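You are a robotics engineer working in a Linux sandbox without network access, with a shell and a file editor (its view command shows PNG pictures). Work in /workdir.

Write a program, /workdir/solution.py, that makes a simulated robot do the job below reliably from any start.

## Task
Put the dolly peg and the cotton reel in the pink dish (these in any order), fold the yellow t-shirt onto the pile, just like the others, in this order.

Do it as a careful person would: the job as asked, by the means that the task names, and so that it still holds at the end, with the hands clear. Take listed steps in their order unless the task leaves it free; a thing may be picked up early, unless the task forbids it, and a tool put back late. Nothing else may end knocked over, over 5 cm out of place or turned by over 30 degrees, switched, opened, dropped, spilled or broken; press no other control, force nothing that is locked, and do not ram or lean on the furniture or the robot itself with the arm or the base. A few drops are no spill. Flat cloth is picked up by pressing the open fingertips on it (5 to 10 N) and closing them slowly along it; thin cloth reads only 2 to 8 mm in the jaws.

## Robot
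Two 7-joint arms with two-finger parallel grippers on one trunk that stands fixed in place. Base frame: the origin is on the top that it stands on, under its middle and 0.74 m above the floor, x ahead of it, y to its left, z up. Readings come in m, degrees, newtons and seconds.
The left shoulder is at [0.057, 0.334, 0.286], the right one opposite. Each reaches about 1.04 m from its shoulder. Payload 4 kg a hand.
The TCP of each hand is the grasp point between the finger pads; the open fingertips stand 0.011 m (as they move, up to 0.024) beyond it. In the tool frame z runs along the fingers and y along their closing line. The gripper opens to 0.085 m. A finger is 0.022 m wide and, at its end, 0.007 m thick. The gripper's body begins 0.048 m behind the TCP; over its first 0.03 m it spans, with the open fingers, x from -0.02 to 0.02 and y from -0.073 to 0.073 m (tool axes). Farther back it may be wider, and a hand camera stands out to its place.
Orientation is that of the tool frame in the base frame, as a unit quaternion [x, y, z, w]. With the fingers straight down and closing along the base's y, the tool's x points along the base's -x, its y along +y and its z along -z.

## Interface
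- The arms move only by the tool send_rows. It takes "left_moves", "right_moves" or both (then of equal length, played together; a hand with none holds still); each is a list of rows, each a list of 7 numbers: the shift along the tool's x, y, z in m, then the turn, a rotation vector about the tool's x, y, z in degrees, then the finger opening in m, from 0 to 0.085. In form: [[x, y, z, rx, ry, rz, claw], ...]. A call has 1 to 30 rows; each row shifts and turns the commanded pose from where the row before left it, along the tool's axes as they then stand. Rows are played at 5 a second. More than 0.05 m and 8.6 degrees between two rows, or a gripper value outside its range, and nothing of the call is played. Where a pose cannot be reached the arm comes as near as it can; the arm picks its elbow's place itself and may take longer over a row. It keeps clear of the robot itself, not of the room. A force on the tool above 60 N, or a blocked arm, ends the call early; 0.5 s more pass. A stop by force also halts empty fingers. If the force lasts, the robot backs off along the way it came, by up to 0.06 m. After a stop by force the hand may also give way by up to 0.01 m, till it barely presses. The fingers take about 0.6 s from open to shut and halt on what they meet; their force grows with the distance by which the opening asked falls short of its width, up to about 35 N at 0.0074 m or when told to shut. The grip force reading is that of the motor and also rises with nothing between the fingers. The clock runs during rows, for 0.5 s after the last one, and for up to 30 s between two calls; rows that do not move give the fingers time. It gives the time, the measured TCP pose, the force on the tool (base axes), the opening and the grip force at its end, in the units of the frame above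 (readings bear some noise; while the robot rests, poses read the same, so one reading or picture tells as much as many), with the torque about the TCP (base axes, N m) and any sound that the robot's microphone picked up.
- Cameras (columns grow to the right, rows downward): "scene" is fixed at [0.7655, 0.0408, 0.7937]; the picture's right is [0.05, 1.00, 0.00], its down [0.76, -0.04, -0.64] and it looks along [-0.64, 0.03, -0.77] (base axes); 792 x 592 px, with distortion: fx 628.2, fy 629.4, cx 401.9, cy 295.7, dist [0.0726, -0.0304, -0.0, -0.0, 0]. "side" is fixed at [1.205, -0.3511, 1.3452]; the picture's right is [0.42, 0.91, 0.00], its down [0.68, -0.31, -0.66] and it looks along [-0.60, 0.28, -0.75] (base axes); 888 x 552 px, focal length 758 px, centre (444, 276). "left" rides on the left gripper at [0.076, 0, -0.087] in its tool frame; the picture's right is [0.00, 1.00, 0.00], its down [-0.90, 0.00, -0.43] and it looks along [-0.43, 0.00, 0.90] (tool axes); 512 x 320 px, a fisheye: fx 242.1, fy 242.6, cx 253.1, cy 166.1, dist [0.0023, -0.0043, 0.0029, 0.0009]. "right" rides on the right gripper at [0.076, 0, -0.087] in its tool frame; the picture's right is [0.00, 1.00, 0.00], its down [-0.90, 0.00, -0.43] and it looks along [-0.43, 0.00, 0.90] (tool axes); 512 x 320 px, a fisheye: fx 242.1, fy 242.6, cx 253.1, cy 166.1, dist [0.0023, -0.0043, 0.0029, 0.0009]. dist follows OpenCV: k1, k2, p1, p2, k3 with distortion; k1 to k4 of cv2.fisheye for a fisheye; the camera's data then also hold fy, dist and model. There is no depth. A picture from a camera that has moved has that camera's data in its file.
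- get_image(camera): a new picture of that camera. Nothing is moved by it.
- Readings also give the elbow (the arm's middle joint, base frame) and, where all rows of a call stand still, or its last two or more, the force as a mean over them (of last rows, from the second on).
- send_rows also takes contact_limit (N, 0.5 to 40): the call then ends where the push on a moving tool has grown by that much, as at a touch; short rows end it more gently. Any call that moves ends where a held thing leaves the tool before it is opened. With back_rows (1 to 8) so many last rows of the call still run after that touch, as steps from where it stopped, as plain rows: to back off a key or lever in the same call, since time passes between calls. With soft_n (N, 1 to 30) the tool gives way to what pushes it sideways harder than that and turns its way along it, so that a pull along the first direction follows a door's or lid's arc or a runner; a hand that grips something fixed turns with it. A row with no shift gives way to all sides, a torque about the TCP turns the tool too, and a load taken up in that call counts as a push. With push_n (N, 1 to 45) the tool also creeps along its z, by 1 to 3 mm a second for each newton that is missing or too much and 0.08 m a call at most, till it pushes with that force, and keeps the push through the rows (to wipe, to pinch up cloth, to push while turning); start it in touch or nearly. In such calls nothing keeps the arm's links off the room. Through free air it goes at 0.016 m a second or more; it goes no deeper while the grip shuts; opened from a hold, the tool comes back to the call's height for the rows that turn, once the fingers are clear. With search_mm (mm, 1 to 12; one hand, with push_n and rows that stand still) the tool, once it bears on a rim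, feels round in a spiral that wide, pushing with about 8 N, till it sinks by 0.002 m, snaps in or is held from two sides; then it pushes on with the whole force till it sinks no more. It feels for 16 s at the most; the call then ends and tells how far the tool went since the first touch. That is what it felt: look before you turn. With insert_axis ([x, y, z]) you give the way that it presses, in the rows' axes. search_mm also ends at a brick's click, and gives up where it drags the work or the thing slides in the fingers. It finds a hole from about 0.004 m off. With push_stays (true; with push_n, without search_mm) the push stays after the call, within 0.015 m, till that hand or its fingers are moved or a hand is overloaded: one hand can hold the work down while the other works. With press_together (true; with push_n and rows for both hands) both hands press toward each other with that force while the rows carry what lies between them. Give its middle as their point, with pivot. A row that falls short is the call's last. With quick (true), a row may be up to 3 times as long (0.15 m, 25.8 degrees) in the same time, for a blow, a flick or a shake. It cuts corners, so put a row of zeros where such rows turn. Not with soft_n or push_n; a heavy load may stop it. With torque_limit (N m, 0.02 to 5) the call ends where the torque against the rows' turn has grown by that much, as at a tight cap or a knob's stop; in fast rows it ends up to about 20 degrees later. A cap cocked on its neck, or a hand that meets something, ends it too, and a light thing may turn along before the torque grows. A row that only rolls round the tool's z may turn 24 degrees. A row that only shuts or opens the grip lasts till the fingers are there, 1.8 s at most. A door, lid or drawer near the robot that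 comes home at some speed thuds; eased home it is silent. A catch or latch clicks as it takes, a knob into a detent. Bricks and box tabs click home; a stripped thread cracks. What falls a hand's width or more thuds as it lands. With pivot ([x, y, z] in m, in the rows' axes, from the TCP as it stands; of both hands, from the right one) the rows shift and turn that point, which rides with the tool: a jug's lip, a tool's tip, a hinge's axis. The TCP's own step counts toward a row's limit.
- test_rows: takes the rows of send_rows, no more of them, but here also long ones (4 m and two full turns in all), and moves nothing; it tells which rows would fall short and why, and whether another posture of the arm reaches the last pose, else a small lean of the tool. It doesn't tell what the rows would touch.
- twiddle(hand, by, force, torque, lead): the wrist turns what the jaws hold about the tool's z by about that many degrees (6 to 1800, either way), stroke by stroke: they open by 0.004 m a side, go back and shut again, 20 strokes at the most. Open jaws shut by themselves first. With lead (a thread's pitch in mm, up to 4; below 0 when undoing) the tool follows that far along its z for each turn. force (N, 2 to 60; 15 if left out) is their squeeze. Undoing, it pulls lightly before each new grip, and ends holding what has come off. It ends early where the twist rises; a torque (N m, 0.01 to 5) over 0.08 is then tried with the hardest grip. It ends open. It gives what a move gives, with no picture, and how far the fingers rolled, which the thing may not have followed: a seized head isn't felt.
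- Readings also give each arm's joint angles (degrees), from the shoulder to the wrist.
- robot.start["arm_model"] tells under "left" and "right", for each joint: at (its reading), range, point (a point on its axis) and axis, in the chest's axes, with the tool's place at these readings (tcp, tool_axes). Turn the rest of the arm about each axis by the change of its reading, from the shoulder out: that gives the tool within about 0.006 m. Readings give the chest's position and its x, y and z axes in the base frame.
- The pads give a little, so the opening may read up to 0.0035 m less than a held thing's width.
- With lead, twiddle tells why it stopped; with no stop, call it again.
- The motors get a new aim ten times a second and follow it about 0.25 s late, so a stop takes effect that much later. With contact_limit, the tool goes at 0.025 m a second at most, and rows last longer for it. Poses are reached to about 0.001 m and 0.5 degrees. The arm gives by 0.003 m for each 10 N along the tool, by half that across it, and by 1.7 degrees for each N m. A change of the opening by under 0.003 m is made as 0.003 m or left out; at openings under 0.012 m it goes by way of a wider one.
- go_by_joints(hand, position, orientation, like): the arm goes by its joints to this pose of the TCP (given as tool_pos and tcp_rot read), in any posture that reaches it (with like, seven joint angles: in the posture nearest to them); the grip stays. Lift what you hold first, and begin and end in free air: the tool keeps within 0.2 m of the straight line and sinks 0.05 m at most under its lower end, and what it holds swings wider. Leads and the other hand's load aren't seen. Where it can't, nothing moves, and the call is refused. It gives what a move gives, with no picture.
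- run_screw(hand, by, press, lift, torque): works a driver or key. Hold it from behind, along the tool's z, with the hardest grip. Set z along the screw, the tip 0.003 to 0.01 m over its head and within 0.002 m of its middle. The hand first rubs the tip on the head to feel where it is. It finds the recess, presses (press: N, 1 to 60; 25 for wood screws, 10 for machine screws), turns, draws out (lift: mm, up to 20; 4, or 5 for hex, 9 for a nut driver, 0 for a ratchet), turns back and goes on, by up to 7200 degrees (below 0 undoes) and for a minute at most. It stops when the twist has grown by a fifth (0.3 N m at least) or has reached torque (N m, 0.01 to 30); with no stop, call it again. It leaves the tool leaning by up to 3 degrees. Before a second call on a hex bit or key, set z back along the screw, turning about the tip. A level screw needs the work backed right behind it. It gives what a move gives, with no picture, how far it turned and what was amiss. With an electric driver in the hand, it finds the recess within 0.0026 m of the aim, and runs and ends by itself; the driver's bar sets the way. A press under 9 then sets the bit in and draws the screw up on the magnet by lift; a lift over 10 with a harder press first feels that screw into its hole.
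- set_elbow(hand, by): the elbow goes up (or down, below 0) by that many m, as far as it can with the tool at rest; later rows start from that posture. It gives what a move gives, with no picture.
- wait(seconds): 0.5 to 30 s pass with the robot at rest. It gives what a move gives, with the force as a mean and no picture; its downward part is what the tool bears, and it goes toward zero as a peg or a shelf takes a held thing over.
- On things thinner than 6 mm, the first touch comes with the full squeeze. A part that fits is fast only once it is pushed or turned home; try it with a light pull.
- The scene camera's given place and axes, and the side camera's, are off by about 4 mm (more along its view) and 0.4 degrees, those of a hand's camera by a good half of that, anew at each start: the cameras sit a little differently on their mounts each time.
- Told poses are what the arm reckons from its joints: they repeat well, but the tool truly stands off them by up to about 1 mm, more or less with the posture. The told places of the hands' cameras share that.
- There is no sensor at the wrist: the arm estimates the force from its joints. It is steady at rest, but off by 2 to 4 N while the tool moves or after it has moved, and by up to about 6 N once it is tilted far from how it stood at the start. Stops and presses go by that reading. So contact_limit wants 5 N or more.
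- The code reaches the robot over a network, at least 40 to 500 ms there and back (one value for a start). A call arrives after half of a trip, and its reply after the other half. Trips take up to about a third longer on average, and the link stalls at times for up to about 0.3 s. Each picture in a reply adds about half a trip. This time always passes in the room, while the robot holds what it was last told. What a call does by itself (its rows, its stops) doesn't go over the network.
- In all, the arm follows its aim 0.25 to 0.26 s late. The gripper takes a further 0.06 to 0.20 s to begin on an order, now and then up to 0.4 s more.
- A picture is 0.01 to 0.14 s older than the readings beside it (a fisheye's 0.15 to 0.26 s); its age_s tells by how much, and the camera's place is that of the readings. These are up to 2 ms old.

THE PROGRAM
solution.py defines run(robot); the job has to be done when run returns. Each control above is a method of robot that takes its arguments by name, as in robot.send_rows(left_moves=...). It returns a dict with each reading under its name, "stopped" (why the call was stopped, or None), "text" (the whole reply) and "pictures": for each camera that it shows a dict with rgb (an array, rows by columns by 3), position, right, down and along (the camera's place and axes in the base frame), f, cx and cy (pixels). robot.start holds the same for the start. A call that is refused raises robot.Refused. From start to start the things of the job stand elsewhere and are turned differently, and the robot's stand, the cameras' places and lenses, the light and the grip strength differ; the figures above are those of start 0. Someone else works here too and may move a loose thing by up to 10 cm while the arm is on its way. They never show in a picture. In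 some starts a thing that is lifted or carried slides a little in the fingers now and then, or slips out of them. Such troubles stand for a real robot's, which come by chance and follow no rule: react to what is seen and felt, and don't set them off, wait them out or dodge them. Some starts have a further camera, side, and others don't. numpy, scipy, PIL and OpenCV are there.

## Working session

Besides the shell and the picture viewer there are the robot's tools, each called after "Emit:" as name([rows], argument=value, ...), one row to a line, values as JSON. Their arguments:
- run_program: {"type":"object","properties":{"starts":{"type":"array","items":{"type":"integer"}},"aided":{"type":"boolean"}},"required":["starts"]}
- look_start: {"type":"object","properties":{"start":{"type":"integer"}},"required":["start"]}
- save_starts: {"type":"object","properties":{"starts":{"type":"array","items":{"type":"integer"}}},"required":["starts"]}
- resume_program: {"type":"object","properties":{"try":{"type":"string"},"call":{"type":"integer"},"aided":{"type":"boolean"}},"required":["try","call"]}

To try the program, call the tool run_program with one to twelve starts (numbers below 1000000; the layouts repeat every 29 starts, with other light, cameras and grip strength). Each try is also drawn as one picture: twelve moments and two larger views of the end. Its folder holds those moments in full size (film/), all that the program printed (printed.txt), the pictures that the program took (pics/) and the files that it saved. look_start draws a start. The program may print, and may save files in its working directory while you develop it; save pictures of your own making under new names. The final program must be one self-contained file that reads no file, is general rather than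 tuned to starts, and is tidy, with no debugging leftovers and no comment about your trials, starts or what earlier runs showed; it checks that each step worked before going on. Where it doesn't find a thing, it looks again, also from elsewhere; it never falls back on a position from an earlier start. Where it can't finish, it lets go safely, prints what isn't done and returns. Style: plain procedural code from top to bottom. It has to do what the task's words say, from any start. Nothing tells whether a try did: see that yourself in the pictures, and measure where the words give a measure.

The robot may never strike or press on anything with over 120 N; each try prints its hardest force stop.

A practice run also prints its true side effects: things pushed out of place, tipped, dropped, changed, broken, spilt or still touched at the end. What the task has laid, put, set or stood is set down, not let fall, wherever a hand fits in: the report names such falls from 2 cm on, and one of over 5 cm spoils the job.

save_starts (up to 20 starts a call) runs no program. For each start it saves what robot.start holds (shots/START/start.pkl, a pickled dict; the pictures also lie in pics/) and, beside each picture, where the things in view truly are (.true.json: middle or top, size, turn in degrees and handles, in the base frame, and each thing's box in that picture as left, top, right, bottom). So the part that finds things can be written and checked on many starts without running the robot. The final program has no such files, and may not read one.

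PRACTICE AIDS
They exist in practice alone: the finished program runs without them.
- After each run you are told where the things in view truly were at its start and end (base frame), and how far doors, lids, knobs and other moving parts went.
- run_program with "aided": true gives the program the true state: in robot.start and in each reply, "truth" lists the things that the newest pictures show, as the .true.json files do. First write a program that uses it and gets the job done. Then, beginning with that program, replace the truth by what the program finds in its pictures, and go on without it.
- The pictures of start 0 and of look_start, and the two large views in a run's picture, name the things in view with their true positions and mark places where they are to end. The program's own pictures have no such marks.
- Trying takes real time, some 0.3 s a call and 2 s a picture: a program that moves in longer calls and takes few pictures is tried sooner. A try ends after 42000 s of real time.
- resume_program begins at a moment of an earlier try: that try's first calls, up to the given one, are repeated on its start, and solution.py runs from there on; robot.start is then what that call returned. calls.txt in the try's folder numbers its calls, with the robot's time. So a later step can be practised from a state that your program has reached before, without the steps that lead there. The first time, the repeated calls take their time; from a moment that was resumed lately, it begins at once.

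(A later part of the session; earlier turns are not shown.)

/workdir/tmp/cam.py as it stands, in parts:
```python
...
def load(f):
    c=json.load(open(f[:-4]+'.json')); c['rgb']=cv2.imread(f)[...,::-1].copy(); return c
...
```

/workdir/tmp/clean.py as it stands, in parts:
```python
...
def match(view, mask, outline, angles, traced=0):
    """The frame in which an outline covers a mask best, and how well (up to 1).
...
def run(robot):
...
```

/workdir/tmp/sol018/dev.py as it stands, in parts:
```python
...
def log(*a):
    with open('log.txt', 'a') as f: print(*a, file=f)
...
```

```bash
cd /workdir/runs; cat > ../tmp/ov.sh <<'E'
b=$1; shift
for s in "$@"; do echo "== $s"; awk '/^[0-9]+ t=/{split($2,a,"=");if(a[2]>0)t=a[2];split($3,r,"=");real=r[2]} /^SHOW (trail|tee|near|folded|lifted|end|side)|^LOOK|^AGAIN|^END|^grips|^PUSH|^NEAT|^shift/{z="";if($2=="end"){match($0,/top_z.: [0-9.]+/);z=" z"substr($0,RSTART+8,RLENGTH-8)};sub(/\{.centre.*/,"");sub(/^SHOW /,"");if($1=="grips")$0="LAY";if($1=="LOOK")$0=$1" "$3" up"$5" L"$7" ex"$9;if($1=="PUSH")$0="PUSH "$2" "$3" "$4" c"substr($NF,1,4);if($1=="shift")$0="lean "substr($2,1,5);if($1=="side"&&$3<0.53)next;if($1=="END"){sub(/\.[0-9]+$/,"")};printf "%s%s@%d | ",$0,z,t}END{print "real",real}' /workdir/runs/${b}_start$s/log.txt; done
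E
sh ../tmp/ov.sh 018 16 18 20 21 23 24 25 27 28 10 11 0
```

```text
== 16
trail 0.237 @169 | trail 0.255 @199 | trail 0.285 @226 | side 1 0.66 0.24 0.320 @251 | trail 0.370 @272 | side -1 0.76 0.15 0.276 @296 | LAY@296 | near 0.77 0.368 @334 | LOOK 0.77/0.82 up0 L0.368 ex-0.004@334 | LAY@334 | near 0.81 0.403 @371 | LOOK 0.81/0.81 up1 L0.403 ex-0.002@371 | LAY@371 | near 0.94 0.420 @409 | LOOK 0.94/0.79 up0 L0.420 ex-0.011@409 | folded 0.168 0.410 0.92 @446 | folded 0.170 0.202 0.94 @519 | lifted 0 1700 @536 | lean -0.74@544 | end 0.183 0.204 0.95  z0.082@560 | END [ 0.028  0.    -0.006 -0.004] 11@560 | PUSH 0 -1 right c0.0@560 | end 0.183 0.204 0.94  z0.082@576 | END [ 0.024  0.001 -0.007 -0.004] 9@576 | PUSH 0 -1 right c0.0@576 | end 0.183 0.205 0.93  z0.082@592 | END [ 0.02   0.001 -0.006 -0.004] 11@592 | PUSH 0 -1 right c0.0@592 | end 0.183 0.204 0.93  z0.082@608 | END [ 0.02   0.001 -0.006 -0.004] 9@608 | NEAT True@608 | end spread 0.178 0.202 0.96  z0.082@634 | end brush 0.187 0.189 0.94  z0.085@656 | real 14886
== 18
trail 0.166 @155 | trail 0.257 @180 | trail 0.270 @212 | side -1 0.55 0.86 0.221 @241 | trail 0.312 @260 | trail 0.292 @307 | trail 0.245 @331 | trail 0.237 @352 | trail 0.220 @378 | trail 0.319 @419 | side -1 0.75 0.05 0.264 @445 | LAY@445 | near 0.59 0.333 @486 | side -1 0.71 0.02 0.264 @486 | trail 0.403 @511 | side -1 0.70 0.05 0.275 @540 | LAY@540 | near 0.86 0.394 @579 | LOOK 0.86/0.81 up0 L0.394 ex0.004@579 | folded 0.178 0.398 0.93 @605 | folded 0.186 0.186 0.96 @646 | lifted 0 1860 @658 | lean -0.55@664 | end 0.180 0.197 0.92  z0.085@680 | END [ 0.005  0.013 -0.    -0.025] -4@680 | PUSH 1 -1 left c0.0@680 | end 0.180 0.197 0.92  z0.085@693 | END [ 0.004  0.01   0.    -0.022] -4@693 | NEAT True@693 | end brush 0.189 0.181 0.96  z0.085@711 |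 end spread 0.189 0.182 0.96  z0.085@732 | real 17007
== 20
trail 0.258 @166 | trail 0.301 @193 | side 1 0.75 0.05 0.299 @223 | LAY@223 | near 0.79 0.414 @275 | LOOK 0.79/0.82 up0 L0.414 ex0.005@275 | LAY@275 | near 0.79 0.366 @313 | LOOK 0.79/0.81 up1 L0.366 ex0.002@313 | LAY@313 | near 0.91 0.415 @358 | LOOK 0.91/0.79 up0 L0.415 ex0.004@358 | folded 0.174 0.409 0.98 @386 | folded 0.176 0.199 0.99 @428 | lifted 0 1763 @441 | lean 0.684@449 | end 0.180 0.205 0.97  z0.082@469 | END [ 0.011 -0.014 -0.003  0.007] -4@469 | PUSH 0 -1 left c0.0@469 | end 0.180 0.205 0.98  z0.082@486 | END [ 0.009 -0.014 -0.002  0.007] -2@486 | NEAT True@486 | end spread 0.182 0.206 0.97  z0.076@504 | end brush 0.178 0.200 0.98  z0.096@522 | real 13285
== 21
trail 0.258 @166 | trail 0.346 @194 | tee 0.95 @219 | LAY@219 | near 0.64 0.361 @256 | side 1 0.61 0.05 0.259 @256 | LAY@256 | near 0.64 0.346 @300 | side 1 0.55 0.00 0.214 @300 | LAY@300 | near 0.68 0.328 @341 | LOOK 0.68/0.79 up0 L0.328 ex-0.025@341 | LAY@341 | near 0.86 0.406 @382 | LOOK 0.86/0.78 up0 L0.406 ex-0.020@382 | folded 0.163 0.414 0.97 @419 | folded 0.171 0.206 0.97 @480 | lifted 0 1706 @496 | lean 0.554@505 | end 0.172 0.206 0.93  z0.08@527 | END [ 0.005 -0.014 -0.003  0.002] -2@527 | NEAT True@527 | end brush 0.175 0.183 0.95  z0.105@541 | end spread 0.182 0.186 0.92  z0.101@559 | real 14013
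== 23
trail 0.247 @178 | trail 0.344 @206 | side 1 0.70 0.07 0.295 @230 | LAY@230 | near 0.79 0.386 @274 | LOOK 0.79/0.82 up0 L0.386 ex0.013@274 | LAY@274 | near 0.91 0.414 @320 | LOOK 0.91/0.81 up1 L0.414 ex-0.003@320 | LAY@320 | near 0.91 0.411 @358 | LOOK 0.91/0.79 up0 L0.411 ex0.001@358 | folded 0.184 0.409 0.97 @388 | folded 0.186 0.202 0.96 @451 | lifted 795 1860 @470 | folded 0.200 0.208 0.94 @480 | lifted 0 2000 @498 | lean 0.935@508 | end 0.205 0.199 0.89  z0.093@536 | END [ 0.02   0.001  0.012 -0.015] 3@536 | PUSH 0 -1 left c0.0@536 | end 0.205 0.198 0.89  z0.093@545 | END [ 0.018  0.     0.013 -0.015] 3@545 | PUSH 0 -1 left c0.0@545 | end 0.205 0.199 0.89  z0.093@554 | END [ 0.019  0.001  0.012 -0.015] 3@554 | PUSH 0 -1 left c0.0@554 | end 0.205 0.198 0.89  z0.093@563 | END [ 0.018  0.     0.013 -0.015] 3@563 | NEAT False@563 | end spread 0.212 0.200 0.88  z0.094@582 | end brush 0.212 0.198 0.89  z0.093@601 | AGAIN@601 | AGAIN@687 | AGAIN@727 | AGAIN@767 | real 14068
== 24
trail 0.162 @149 | trail 0.309 @174 | side 1 0.73 0.06 0.299 @196 | LAY@196 | near 0.73 0.368 @238 | LOOK 0.73/0.82 up0 L0.368 ex0.011@238 | LAY@238 | near 0.91 0.410 @277 | LOOK 0.91/0.81 up1 L0.410 ex-0.008@277 | LAY@277 | near 0.92 0.412 @314 | LOOK 0.92/0.79 up0 L0.412 ex0.000@314 | folded 0.175 0.404 0.95 @338 | folded 0.174 0.198 0.96 @376 | lifted 0 1743 @387 | lean 0.559@394 | end 0.178 0.197 0.97  z0.08@414 | END [ 0.02  -0.012 -0.012  0.002] 5@414 | PUSH 0 -1 left c0.0@414 | end 0.178 0.197 0.96  z0.08@424 | END [ 0.015 -0.012 -0.009  0.001] 5@424 | PUSH 0 -1 left c0.0@424 | end 0.177 0.197 0.96  z0.08@433 | END [ 0.016 -0.013 -0.01   0.002] 6@433 | PUSH 0 -1 left c0.0@433 | end 0.177 0.197 0.96  z0.08@443 | END [ 0.017 -0.012 -0.012  0.002] 5@443 | NEAT True@443 | end brush 0.189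 0.177 0.95  z0.102@466 | end spread 0.191 0.176 0.95  z0.102@482 | real 11479
== 25
trail 0.257 @162 | trail 0.313 @190 | trail 0.332 @247 | side 1 0.74 0.12 0.288 @271 | trail 0.382 @289 | side 1 0.53 0.79 0.300 @314 | side -1 0.53 0.86 0.278 @314 | tee 0.92 @314 | LAY@314 | near 0.60 0.302 @358 | side 1 0.60 0.61 0.293 @358 | side -1 0.60 0.06 0.292 @358 | LAY@358 | near 0.91 0.422 @391 | LOOK 0.91/0.81 up0 L0.422 ex-0.029@391 | folded 0.165 0.420 0.99 @409 | folded 0.169 0.205 0.98 @479 | lifted 0 1691 @494 | lean -0.69@500 | end 0.175 0.209 0.99  z0.08@523 | END [ 0.021 -0.003 -0.003  0.003] 9@523 | PUSH 0 -1 right c0.0@523 | end 0.176 0.209 0.99  z0.08@541 | END [ 0.021 -0.002 -0.003  0.001] 9@541 | PUSH 0 -1 right c0.0@541 | end 0.175 0.209 0.99  z0.08@559 | END [ 0.02  -0.003 -0.004  0.001] 9@559 | PUSH 0 -1 right c0.0@559 | end 0.176 0.209 0.99  z0.08@578 | END [ 0.021 -0.002 -0.003  0.001] 9@578 | NEAT True@578 | end spread 0.176 0.211 0.99  z0.08@605 | end brush 0.177 0.211 1.00  z0.08@637 | real 13515
== 27
trail 0.214 @158 | trail 0.265 @183 | trail 0.307 @207 | side 1 0.54 1.00 0.282 @230 | trail 0.255 @249 | trail 0.248 @275 | trail 0.229 @302 | trail 0.269 @325 | side -1 0.76 0.21 0.239 @351 | LAY@351 | trail 0.312 @413 | trail 0.311 @469 | tee 0.90 @493 | LAY@493 | near 0.86 0.414 @538 | LOOK 0.86/0.82 up0 L0.414 ex-0.038@538 | LAY@538 | near 0.94 0.418 @574 | LOOK 0.94/0.81 up1 L0.418 ex0.002@574 | LAY@574 | near 0.92 0.417 @612 | LOOK 0.92/0.79 up0 L0.417 ex-0.004@612 | folded 0.167 0.412 0.98 @638 | folded 0.176 0.198 0.96 @680 | lifted 5 1760 @691 | lean 0.416@697 | real 17080
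== 28
trail 0.216 @154 | trail 0.323 @177 | side 1 0.71 0.06 0.268 @202 | LAY@202 | trail 0.279 @257 | trail 0.246 @283 | trail 0.313 @306 | side -1 0.71 0.14 0.307 @329 | LAY@329 | near 0.71 0.389 @369 | LOOK 0.71/0.82 up0 L0.389 ex-0.002@369 | LAY@369 | near 0.85 0.410 @409 | LOOK 0.85/0.81 up1 L0.410 ex-0.004@409 | LAY@409 | near 0.91 0.412 @445 | LOOK 0.91/0.79 up0 L0.412 ex0.009@445 | folded 0.168 0.415 0.95 @465 | folded 0.166 0.200 0.97 @508 | lifted 602 1654 @520 | folded 0.182 0.196 0.97 @531 | lifted 0 1820 @548 | lean -0.57@554 | end 0.181 0.210 0.93  z0.086@567 | END [ 0.005 -0.011  0.009  0.004] 9@567 | NEAT True@567 | end spread 0.180 0.209 0.92  z0.083@582 | end brush 0.181 0.209 0.93  z0.081@596 | real 14490
== 10
trail 0.238 @153 | trail 0.247 @179 | trail 0.283 @206 | side 1 0.53 0.97 0.242 @227 | side -1 0.54 0.01 0.224 @227 | trail 0.388 @246 | side 1 0.58 1.00 0.247 @266 | trail 0.294 @287 | trail 0.245 @319 | trail 0.258 @347 | trail 0.316 @380 | side 1 0.53 0.46 0.243 @402 | trail 0.298 @424 | trail 0.272 @456 | trail 0.247 @484 | trail 0.250 @514 | side -1 0.58 0.31 0.243 @538 | trail 0.285 @561 | trail 0.290 @597 | side -1 0.62 0.15 0.227 @624 | trail 0.333 @642 | tee 0.79 @668 | trail 0.327 @689 | real 17036
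== 11
real 884
== 0
trail 0.255 @163 | trail 0.363 @187 | side 1 0.72 0.08 0.303 @209 | LAY@209 | near 0.84 0.403 @261 | LOOK 0.84/0.82 up0 L0.403 ex0.007@261 | folded 0.176 0.407 0.92 @290 | folded 0.197 0.211 0.95 @355 | lifted 4 1971 @372 | lean 0.607@380 | end 0.201 0.202 0.90  z0.08@402 | END [ 0.033 -0.011 -0.005  0.001] 3@402 | PUSH 0 -1 left c0.0@402 | end 0.200 0.204 0.90  z0.08@414 | END [ 0.033 -0.011 -0.005  0.001] 1@414 | PUSH 0 -1 left c0.0@414 | end 0.199 0.202 0.91  z0.08@426 | END [ 0.031 -0.011 -0.005  0.001] 3@426 | PUSH 0 -1 left c0.0@426 | end 0.198 0.203 0.91  z0.08@438 | END [ 0.031 -0.011 -0.005  0.001] 3@438 | NEAT False@438 | end brush 0.187 0.200 0.91  z0.101@459 | end spread 0.189 0.200 0.90  z0.101@477 | AGAIN@477 | trail 0.242 @562 | trail 0.311 @594 | side -1 0.73 0.06 0.257 @621 | LAY@621 | near 0.62 0.356 @660 | side -1 0.71 0.03 0.212 @660 | LAY@660 | trail 0.364 @722 | AGAIN@755 | real 16452
```

```bash
cd /workdir/tmp; cat > fin.py <<'E'
import glob,sys,subprocess,re
# fin.py batch size starts which : first 'end' (or k-th) pictures
b=sys.argv[1];args=[]
for n in sys.argv[3].split(','):
    shows=[l.split()[1:3] for l in open(f'/workdir/runs/{b}_start{n}/log.txt') if l.startswith('SHOW')]
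    vs=[]
    for w in sys.argv[4].split(','):
        t=w.endswith('*');w=w.rstrip('*');tag,k=w.split(':')
        idx=[i+1 for i,s in enumerate(shows) if s[0]==tag and (tag!='end' or s[1] not in('spread','brush'))] if tag not in('spread','brush') else [i+1 for i,s in enumerate(shows) if s[1]==tag]
        if idx and -len(idx)<=int(k)<len(idx): vs.append(str(idx[int(k)])+('t' if t else ''))
    if vs: args.append(n+':'+','.join(vs))
subprocess.run(['python','cams.py',b,sys.argv[2],*args],stdout=subprocess.DEVNULL)
E
python fin.py 018 300 16,18,20,21,23 'folded:0*,folded:1*,folded:1,end:0,end:0*'
```

```text
(no output)
```

View /workdir/tmp/o.png

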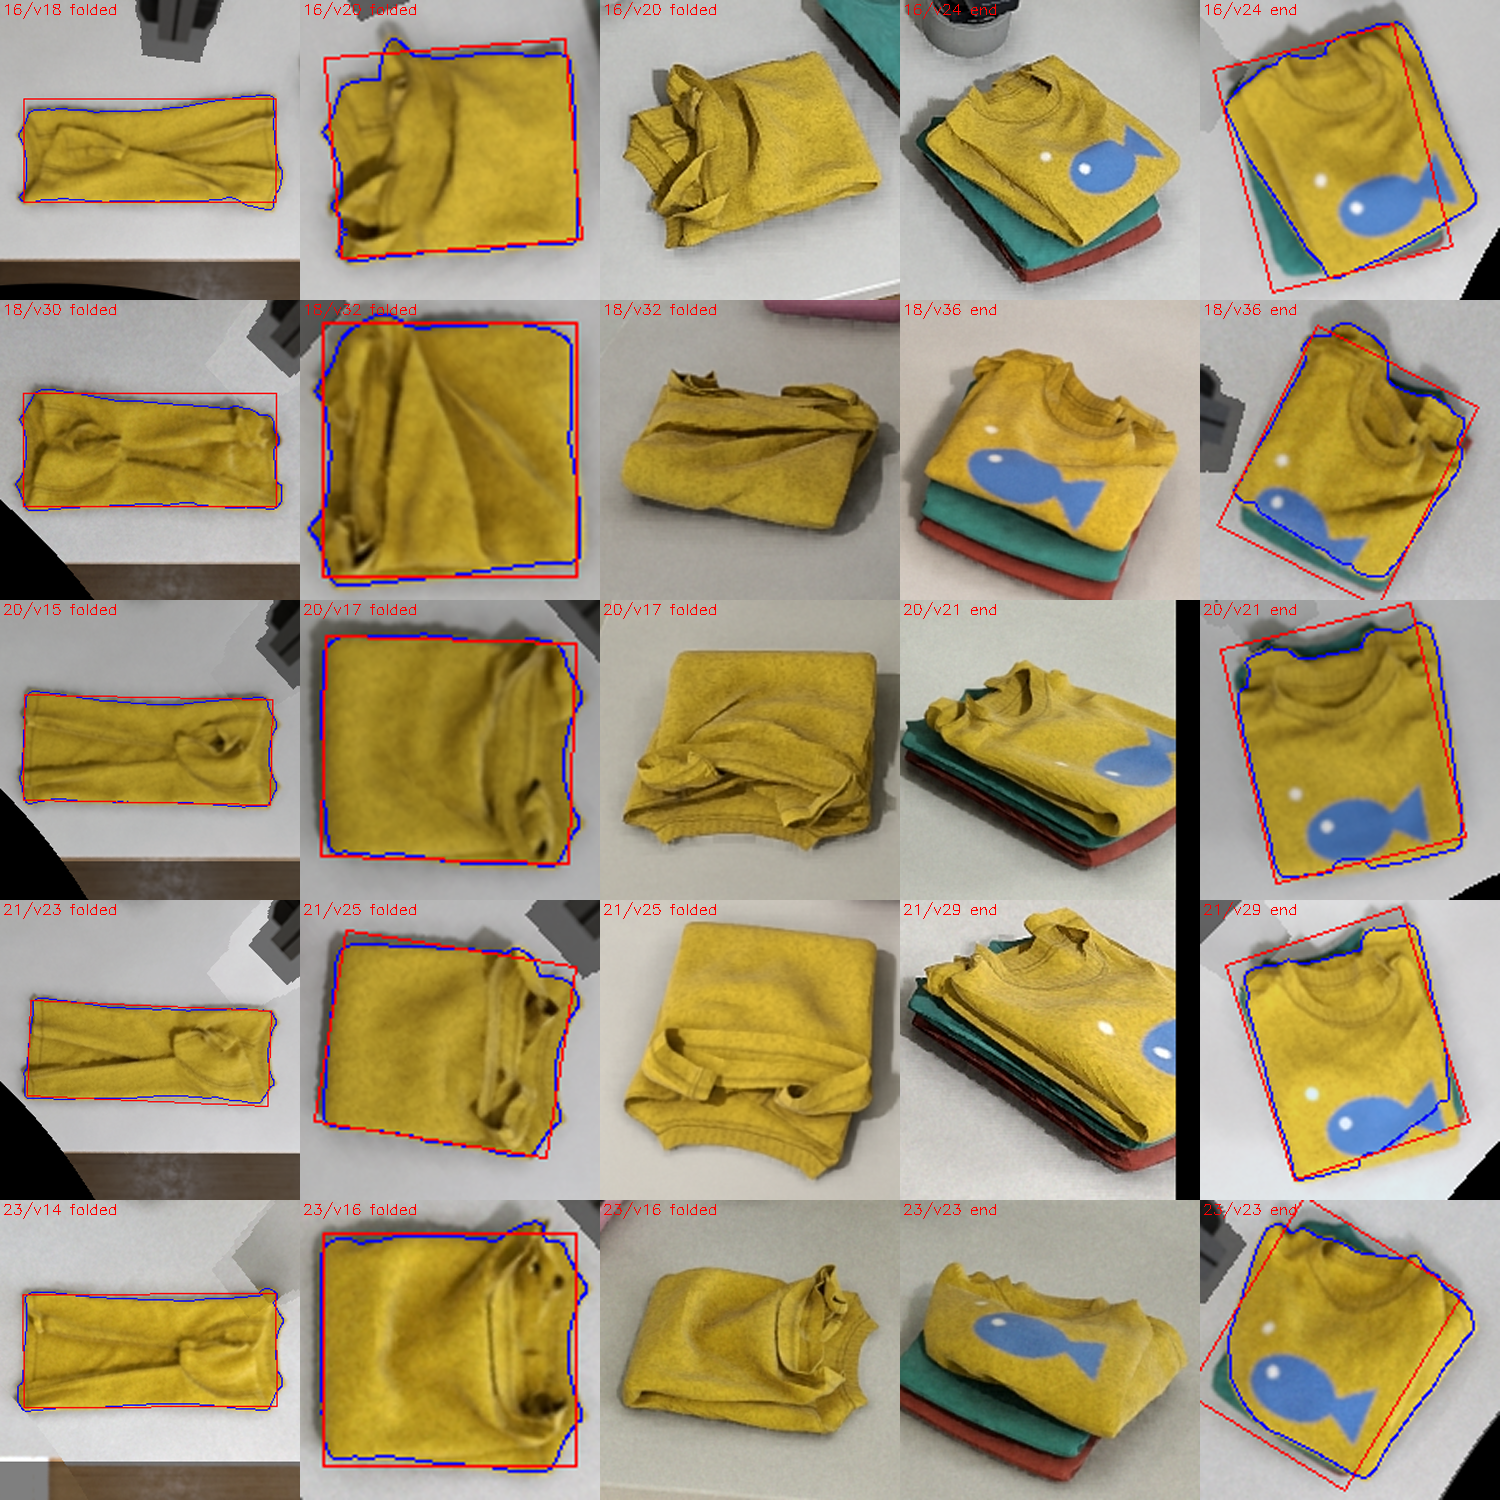

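```bash
cd /workdir/tmp; python fin.py 018 300 24,25,27,28,0 'folded:0*,folded:1*,folded:1,end:0,end:0*'
```

```text
(no output)
```

View /workdir/tmp/o.png

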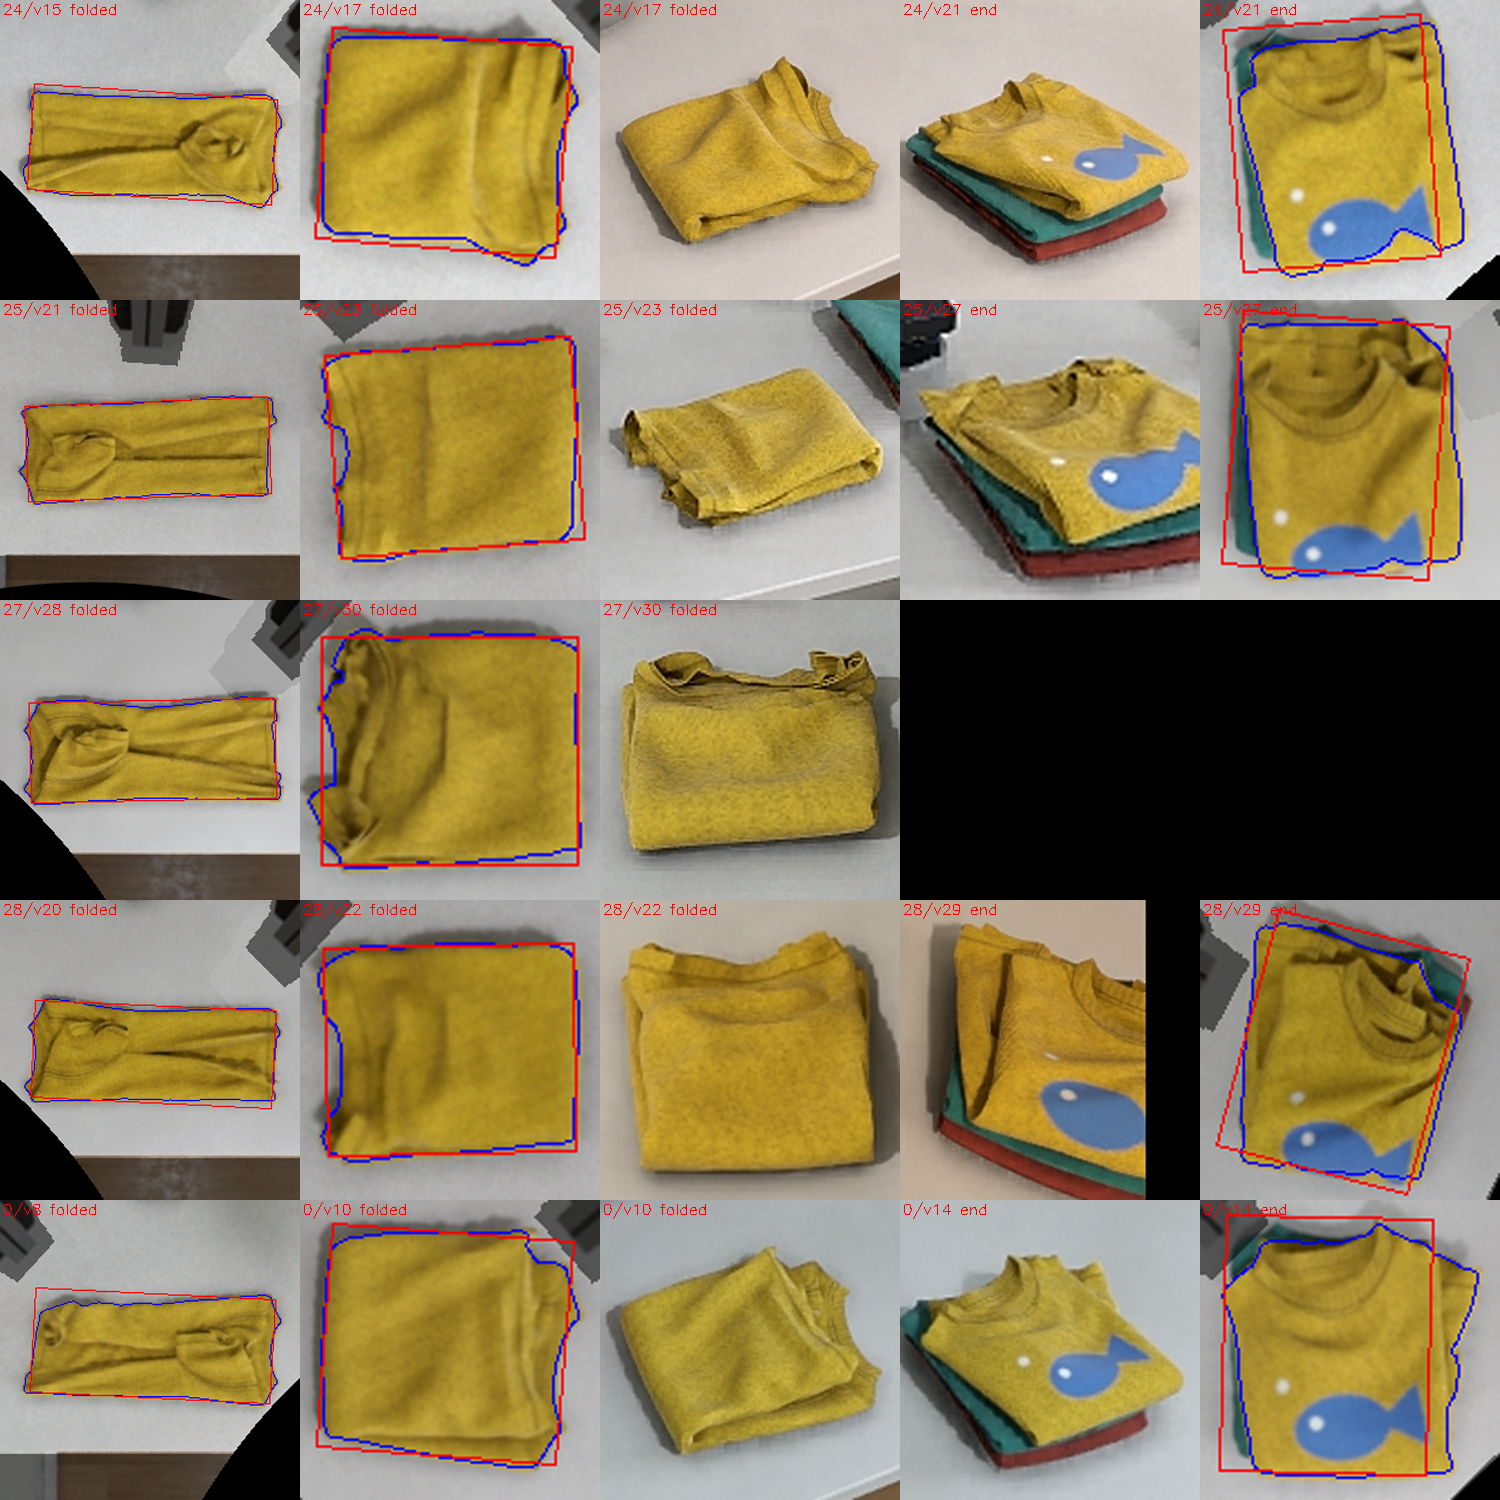

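```bash
cd /workdir/runs; python - <<'E'
import json,glob
for f in sorted(glob.glob('018_start21/state_*.json')):
    s=json.load(open(f));T={t['name']:t for t in s['truth']}
    print(f[-8:-5],s['who'][:40],{k[:9]:T[k].get('centre') for k in T if k in('dolly peg','cotton reel','pink dish')})
E
grep -n "STOP\|# " 018_start21/log.txt | cut -c1-200 | head -20
```

```text
004 take_picture/survey {'dolly peg': [0.367, -0.065, 0.008], 'cotton re': [0.44, 0.101, 0.021]}
005 take_picture/survey {'dolly peg': [0.367, -0.065, 0.008], 'cotton re': [0.44, 0.101, 0.021]}
007 take_picture/survey {'dolly peg': [0.367, -0.065, 0.008], 'cotton re': [0.44, 0.101, 0.021]}
008 take_picture/survey {'dolly peg': [0.367, -0.065, 0.008], 'cotton re': [0.44, 0.101, 0.021]}
011 take_picture/look_at/find/find_dish {'dolly peg': [0.367, -0.065, 0.008], 'cotton re': [0.44, 0.101, 0.021], 'pink dish': [0.21, -0.186, 0.018]}
014 take_picture/look_at/find/put_in_dish {'dolly peg': [0.367, -0.065, 0.008], 'cotton re': [0.44, 0.101, 0.021], 'pink dish': [0.21, -0.186, 0.018]}
017 take_picture/take_small/put_in_dish {'dolly peg': [0.367, -0.065, 0.008], 'cotton re': [0.44, 0.101, 0.021], 'pink dish': [0.21, -0.186, 0.018]}
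019 take_picture/take_small/put_in_dish {'dolly peg': [0.367, -0.065, 0.008], 'cotton re': [0.44, 0.101, 0.021], 'pink dish': [0.21, -0.186, 0.018]}
024 take_picture/set_in_dish/put_in_dish {'dolly peg': [0.367, -0.065, 0.008], 'cotton re': [0.234, -0.161, 0.071], 'pink dish': [0.21, -0.186, 0.018]}
030 take_picture/look_at/find_dish/put_in_di {'dolly peg': [0.367, -0.065, 0.008], 'cotton re': [0.235, -0.161, 0.025], 'pink dish': [0.21, -0.186, 0.018]}
032 take_picture/look_at/find_dish/put_in_di {'dolly peg': [0.367, -0.065, 0.008], 'cotton re': [0.235, -0.161, 0.025], 'pink dish': [0.21, -0.186, 0.018]}
034 take_picture/look_at/find/put_in_dish {'dolly peg': [0.367, -0.065, 0.008], 'cotton re': [0.235, -0.161, 0.025], 'pink dish': [0.21, -0.186, 0.018]}
036 take_picture/take_small/put_in_dish {'dolly peg': [0.367, -0.065, 0.008], 'cotton re': [0.235, -0.161, 0.025], 'pink dish': [0.21, -0.186, 0.018]}
038 take_picture/take_small/put_in_dish {'dolly peg': [0.367, -0.065, 0.008], 'cotton re': [0.235, -0.161, 0.025], 'pink dish': [0.21, -0.186, 0.018]}
043 take_picture/set_in_dish/put_in_dish {'dolly peg': [0.192, -0.19, 0.057], 'cotton re': [0.195, -0.198, 0.025], 'pink dish': [0.21, -0.186, 0.018]}
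050 take_picture/look_at/find_dish/put_in_di {'dolly peg': [0.201, -0.194, 0.178], 'cotton re': [0.195, -0.198, 0.025], 'pink dish': [0.21, -0.186, 0.018]}
053 take_picture/look_at/find/find_pile {'dolly peg': [0.465, -0.261, 0.356], 'cotton re': [0.195, -0.198, 0.025]}
055 take_picture/look_at/find/find_shirt {'dolly peg': [0.465, -0.261, 0.356], 'cotton re': [0.195, -0.198, 0.025]}
057 take_picture/look_over/find_shirt/fold_s {'dolly peg': [0.465, -0.261, 0.356], 'cotton re': [0.195, -0.198, 0.025]}
059 take_picture/look_over/find_shirt/fold_s {'dolly peg': [0.465, -0.261, 0.356], 'cotton re': [0.195, -0.198, 0.025]}
061 take_picture/look_over/find_shirt/fold_s {'dolly peg': [0.465, -0.26, 0.356], 'cotton re': [0.195, -0.198, 0.025]}
064 take_picture/slide_dish/make_room/fold_s {'dolly peg': [0.624, 0.036, -0.732], 'cotton re': [0.195, -0.198, 0.025], 'pink dish': [0.21, -0.186, 0.018]}
073 take_picture/look_at/find_dish/slide_dis {'dolly peg': [0.624, 0.036, -0.732], 'cotton re': [0.306, -0.398, 0.025], 'pink dish': [0.298, -0.375, 0.018]}
076 take_picture/look_at/find/find_shirt {'dolly peg': [0.624, 0.036, -0.732], 'cotton re': [0.306, -0.398, 0.025], 'pink dish': [0.298, -0.375, 0.018]}
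078 take_picture/look_over/find_shirt/fold_s {'dolly peg': [0.624, 0.036, -0.732], 'cotton re': [0.306, -0.398, 0.025], 'pink dish': [0.298, -0.375, 0.018]}
080 take_picture/look_over/find_shirt/fold_s {'dolly peg': [0.624, 0.036, -0.732], 'cotton re': [0.306, -0.398, 0.025], 'pink dish': [0.298, -0.375, 0.018]}
082 take_picture/look_over/find_shirt/fold_s {'dolly peg': [0.624, 0.036, -0.732], 'cotton re': [0.306, -0.398, 0.025], 'pink dish': [0.298, -0.375, 0.018]}
089 take_picture/look_at/trail/draw_out {'dolly peg': [0.624, 0.036, -0.732], 'cotton re': [0.306, -0.398, 0.025]}
090 show/trail/draw_out/spread {'dolly peg': [0.624, 0.036, -0.732], 'cotton re': [0.306, -0.398, 0.025]}
099 take_picture/look_at/trail/draw_out {'dolly peg': [0.624, 0.036, -0.732], 'cotton re': [0.306, -0.398, 0.025]}
100 show/trail/draw_out/spread {'dolly peg': [0.624, 0.036, -0.732], 'cotton re': [0.306, -0.398, 0.025]}
108 take_picture/look_over/fold_sides/fold_s {'dolly peg': [0.624, 0.036, -0.732], 'cotton re': [0.306, -0.398, 0.025], 'pink dish': [0.298, -0.375, 0.018]}
110 take_picture/look_over/fold_sides/fold_s {'dolly peg': [0.624, 0.036, -0.732], 'cotton re': [0.306, -0.398, 0.025], 'pink dish': [0.298, -0.375, 0.018]}
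112 take_picture/look_over/fold_sides/fold_s {'dolly peg': [0.624, 0.036, -0.732], 'cotton re': [0.306, -0.398, 0.025], 'pink dish': [0.298, -0.375, 0.018]}
113 show/find_side/<genexpr>/spread {'dolly peg': [0.624, 0.036, -0.732], 'cotton re': [0.306, -0.398, 0.025], 'pink dish': [0.298, -0.375, 0.018]}
119 show/lay_flat/spread/fold_sides {'dolly peg': [0.624, 0.036, -0.732], 'cotton re': [0.306, -0.398, 0.025], 'pink dish': [0.298, -0.375, 0.018]}
121 show/lay_down/lay_flat/spread {'dolly peg': [0.624, 0.036, -0.732], 'cotton re': [0.306, -0.398, 0.025], 'pink dish': [0.298, -0.375, 0.018]}
125 take_picture/look_over/fold_sides/fold_s {'dolly peg': [0.624, 0.036, -0.732], 'cotton re': [0.306, -0.398, 0.025], 'pink dish': [0.298, -0.375, 0.018]}
127 take_picture/look_over/fold_sides/fold_s {'dolly peg': [0.624, 0.036, -0.732], 'cotton re': [0.306, -0.398, 0.025], 'pink dish': [0.298, -0.375, 0.018]}
128 show/fold_sides/fold_shirt {'dolly peg': [0.624, 0.036, -0.732], 'cotton re': [0.306, -0.398, 0.025], 'pink dish': [0.298, -0.375, 0.018]}
129 show/find_side/<genexpr>/spread {'dolly peg': [0.624, 0.036, -0.732], 'cotton re': [0.306, -0.398, 0.025], 'pink dish': [0.298, -0.375, 0.018]}
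135 show/lay_flat/spread/fold_sides {'dolly peg': [0.624, 0.036, -0.732], 'cotton re': [0.306, -0.398, 0.025], 'pink dish': [0.298, -0.375, 0.018]}
137 show/lay_down/lay_flat/spread {'dolly peg': [0.624, 0.036, -0.732], 'cotton re': [0.306, -0.398, 0.025], 'pink dish': [0.298, -0.375, 0.018]}
142 take_picture/look_over/fold_sides/fold_s {'dolly peg': [0.624, 0.036, -0.732], 'cotton re': [0.306, -0.398, 0.025], 'pink dish': [0.298, -0.375, 0.018]}
144 take_picture/look_over/fold_sides/fold_s {'dolly peg': [0.624, 0.036, -0.732], 'cotton re': [0.306, -0.398, 0.025], 'pink dish': [0.298, -0.375, 0.018]}
145 show/fold_sides/fold_shirt {'dolly peg': [0.624, 0.036, -0.732], 'cotton re': [0.306, -0.398, 0.025], 'pink dish': [0.298, -0.375, 0.018]}
146 show/find_side/<genexpr>/spread {'dolly peg': [0.624, 0.036, -0.732], 'cotton re': [0.306, -0.398, 0.025], 'pink dish': [0.298, -0.375, 0.018]}
152 show/lay_flat/spread/fold_sides {'dolly peg': [0.624, 0.036, -0.732], 'cotton re': [0.306, -0.398, 0.025], 'pink dish': [0.298, -0.375, 0.018]}
154 show/lay_down/lay_flat/spread {'dolly peg': [0.624, 0.036, -0.732], 'cotton re': [0.306, -0.398, 0.025], 'pink dish': [0.298, -0.375, 0.018]}
158 take_picture/look_over/fold_sides/fold_s {'dolly peg': [0.624, 0.036, -0.732], 'cotton re': [0.306, -0.398, 0.025], 'pink dish': [0.298, -0.375, 0.018]}
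160 take_picture/look_over/fold_sides/fold_s {'dolly peg': [0.624, 0.036, -0.732], 'cotton re': [0.306, -0.398, 0.025], 'pink dish': [0.298, -0.375, 0.018]}
161 show/fold_sides/fold_shirt {'dolly peg': [0.624, 0.036, -0.732], 'cotton re': [0.306, -0.398, 0.025], 'pink dish': [0.298, -0.375, 0.018]}
167 show/lay_flat/fold_sides/fold_shirt {'dolly peg': [0.624, 0.036, -0.732], 'cotton re': [0.306, -0.398, 0.025], 'pink dish': [0.298, -0.375, 0.018]}
169 show/lay_down/lay_flat/fold_sides {'dolly peg': [0.624, 0.036, -0.732], 'cotton re': [0.306, -0.398, 0.025], 'pink dish': [0.298, -0.375, 0.018]}
174 take_picture/look_over/fold_sides/fold_s {'dolly peg': [0.624, 0.036, -0.732], 'cotton re': [0.306, -0.398, 0.025], 'pink dish': [0.298, -0.375, 0.018]}
176 take_picture/look_over/fold_sides/fold_s {'dolly peg': [0.624, 0.036, -0.732], 'cotton re': [0.306, -0.398, 0.025], 'pink dish': [0.298, -0.375, 0.018]}
177 show/fold_sides/fold_shirt {'dolly peg': [0.624, 0.036, -0.732], 'cotton re': [0.306, -0.398, 0.025], 'pink dish': [0.298, -0.375, 0.018]}
183 show/lay_down/fold_far_side/fold_sides {'dolly peg': [0.624, 0.036, -0.732], 'cotton re': [0.306, -0.398, 0.025], 'pink dish': [0.298, -0.375, 0.018]}
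187 take_picture/look_over/look_at_folded/fo {'dolly peg': [0.624, 0.036, -0.732], 'cotton re': [0.306, -0.398, 0.025], 'pink dish': [0.298, -0.375, 0.018]}
189 take_picture/look_over/look_at_folded/fo {'dolly peg': [0.624, 0.036, -0.732], 'cotton re': [0.306, -0.398, 0.025], 'pink dish': [0.298, -0.375, 0.018]}
190 show/look_at_folded/fold_in_half/fold_sh {'dolly peg': [0.624, 0.036, -0.732], 'cotton re': [0.306, -0.398, 0.025], 'pink dish': [0.298, -0.375, 0.018]}
194 show/lay_down/fold_in_half/fold_shirt {'dolly peg': [0.624, 0.036, -0.732], 'cotton re': [0.306, -0.398, 0.025]}
198 take_picture/look_at/find_dish/bring_dis {'dolly peg': [0.624, 0.036, -0.732], 'cotton re': [0.306, -0.398, 0.025], 'pink dish': [0.298, -0.375, 0.018]}
201 take_picture/slide_dish/<genexpr>/bring_ {'dolly peg': [0.624, 0.036, -0.732], 'cotton re': [0.306, -0.398, 0.025], 'pink dish': [0.298, -0.375, 0.018]}
210 take_picture/look_at/find_dish/slide_dis {'dolly peg': [0.624, 0.036, -0.732], 'cotton re': [0.188, -0.195, 0.025], 'pink dish': [0.211, -0.185, 0.018]}
213 take_picture/look_at/find/find_pile {'dolly peg': [0.624, 0.036, -0.732], 'cotton re': [0.188, -0.195, 0.025]}
215 take_picture/look_over/look_at_folded/pu {'dolly peg': [0.624, 0.036, -0.732], 'cotton re': [0.188, -0.195, 0.025], 'pink dish': [0.211, -0.185, 0.018]}
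216 show/look_at_folded/put_on_pile/fold_shi {'dolly peg': [0.624, 0.036, -0.732], 'cotton re': [0.188, -0.195, 0.025], 'pink dish': [0.211, -0.185, 0.018]}
220 take_picture/put_on_pile/fold_shirt {'dolly peg': [0.624, 0.036, -0.732], 'cotton re': [0.188, -0.195, 0.025], 'pink dish': [0.211, -0.185, 0.018]}
221 take_picture/put_on_pile/fold_shirt {'dolly peg': [0.624, 0.036, -0.732], 'cotton re': [0.188, -0.195, 0.025], 'pink dish': [0.211, -0.185, 0.018]}
222 show/put_on_pile/fold_shirt {'dolly peg': [0.624, 0.036, -0.732], 'cotton re': [0.188, -0.195, 0.025], 'pink dish': [0.211, -0.185, 0.018]}
224 show/put_on_pile/fold_shirt {'dolly peg': [0.624, 0.036, -0.732], 'cotton re': [0.188, -0.195, 0.025]}
226 show/lay_down/put_on_pile/fold_shirt {'dolly peg': [0.624, 0.036, -0.732], 'cotton re': [0.188, -0.195, 0.025]}
231 take_picture/look_over/square_up/fold_sh {'dolly peg': [0.624, 0.036, -0.732], 'cotton re': [0.188, -0.195, 0.025]}
233 take_picture/look_over/square_up/fold_sh {'dolly peg': [0.624, 0.036, -0.732], 'cotton re': [0.188, -0.195, 0.025]}
234 show/square_up/fold_shirt {'dolly peg': [0.624, 0.036, -0.732], 'cotton re': [0.188, -0.195, 0.025]}
240 take_picture/look_over/experiments/squar {'dolly peg': [0.624, 0.036, -0.732], 'cotton re': [0.188, -0.195, 0.025]}
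242 take_picture/look_over/experiments/squar {'dolly peg': [0.624, 0.036, -0.732], 'cotton re': [0.188, -0.195, 0.025]}
243 show/experiments/square_up/fold_shirt {'dolly peg': [0.624, 0.036, -0.732], 'cotton re': [0.188, -0.195, 0.025]}
253 take_picture/look_over/experiments/squar {'dolly peg': [0.624, 0.036, -0.732], 'cotton re': [0.188, -0.195, 0.025]}
255 take_picture/look_over/experiments/squar {'dolly peg': [0.624, 0.036, -0.732], 'cotton re': [0.188, -0.195, 0.025]}
256 show/experiments/square_up/fold_shirt {'dolly peg': [0.624, 0.036, -0.732], 'cotton re': [0.188, -0.195, 0.025]}
81:      STOP stopped in row 1 (right hand): the force on the tool changed by as much as was asked; the commanded pose now lies on the row's line, as far along as the tool got
82:      # stopped in row 1 (right hand): the force on the tool changed by as much as was asked; the commanded pose now lies on the row's line, as far along as the tool got
121:      # heard: thud, thud
```

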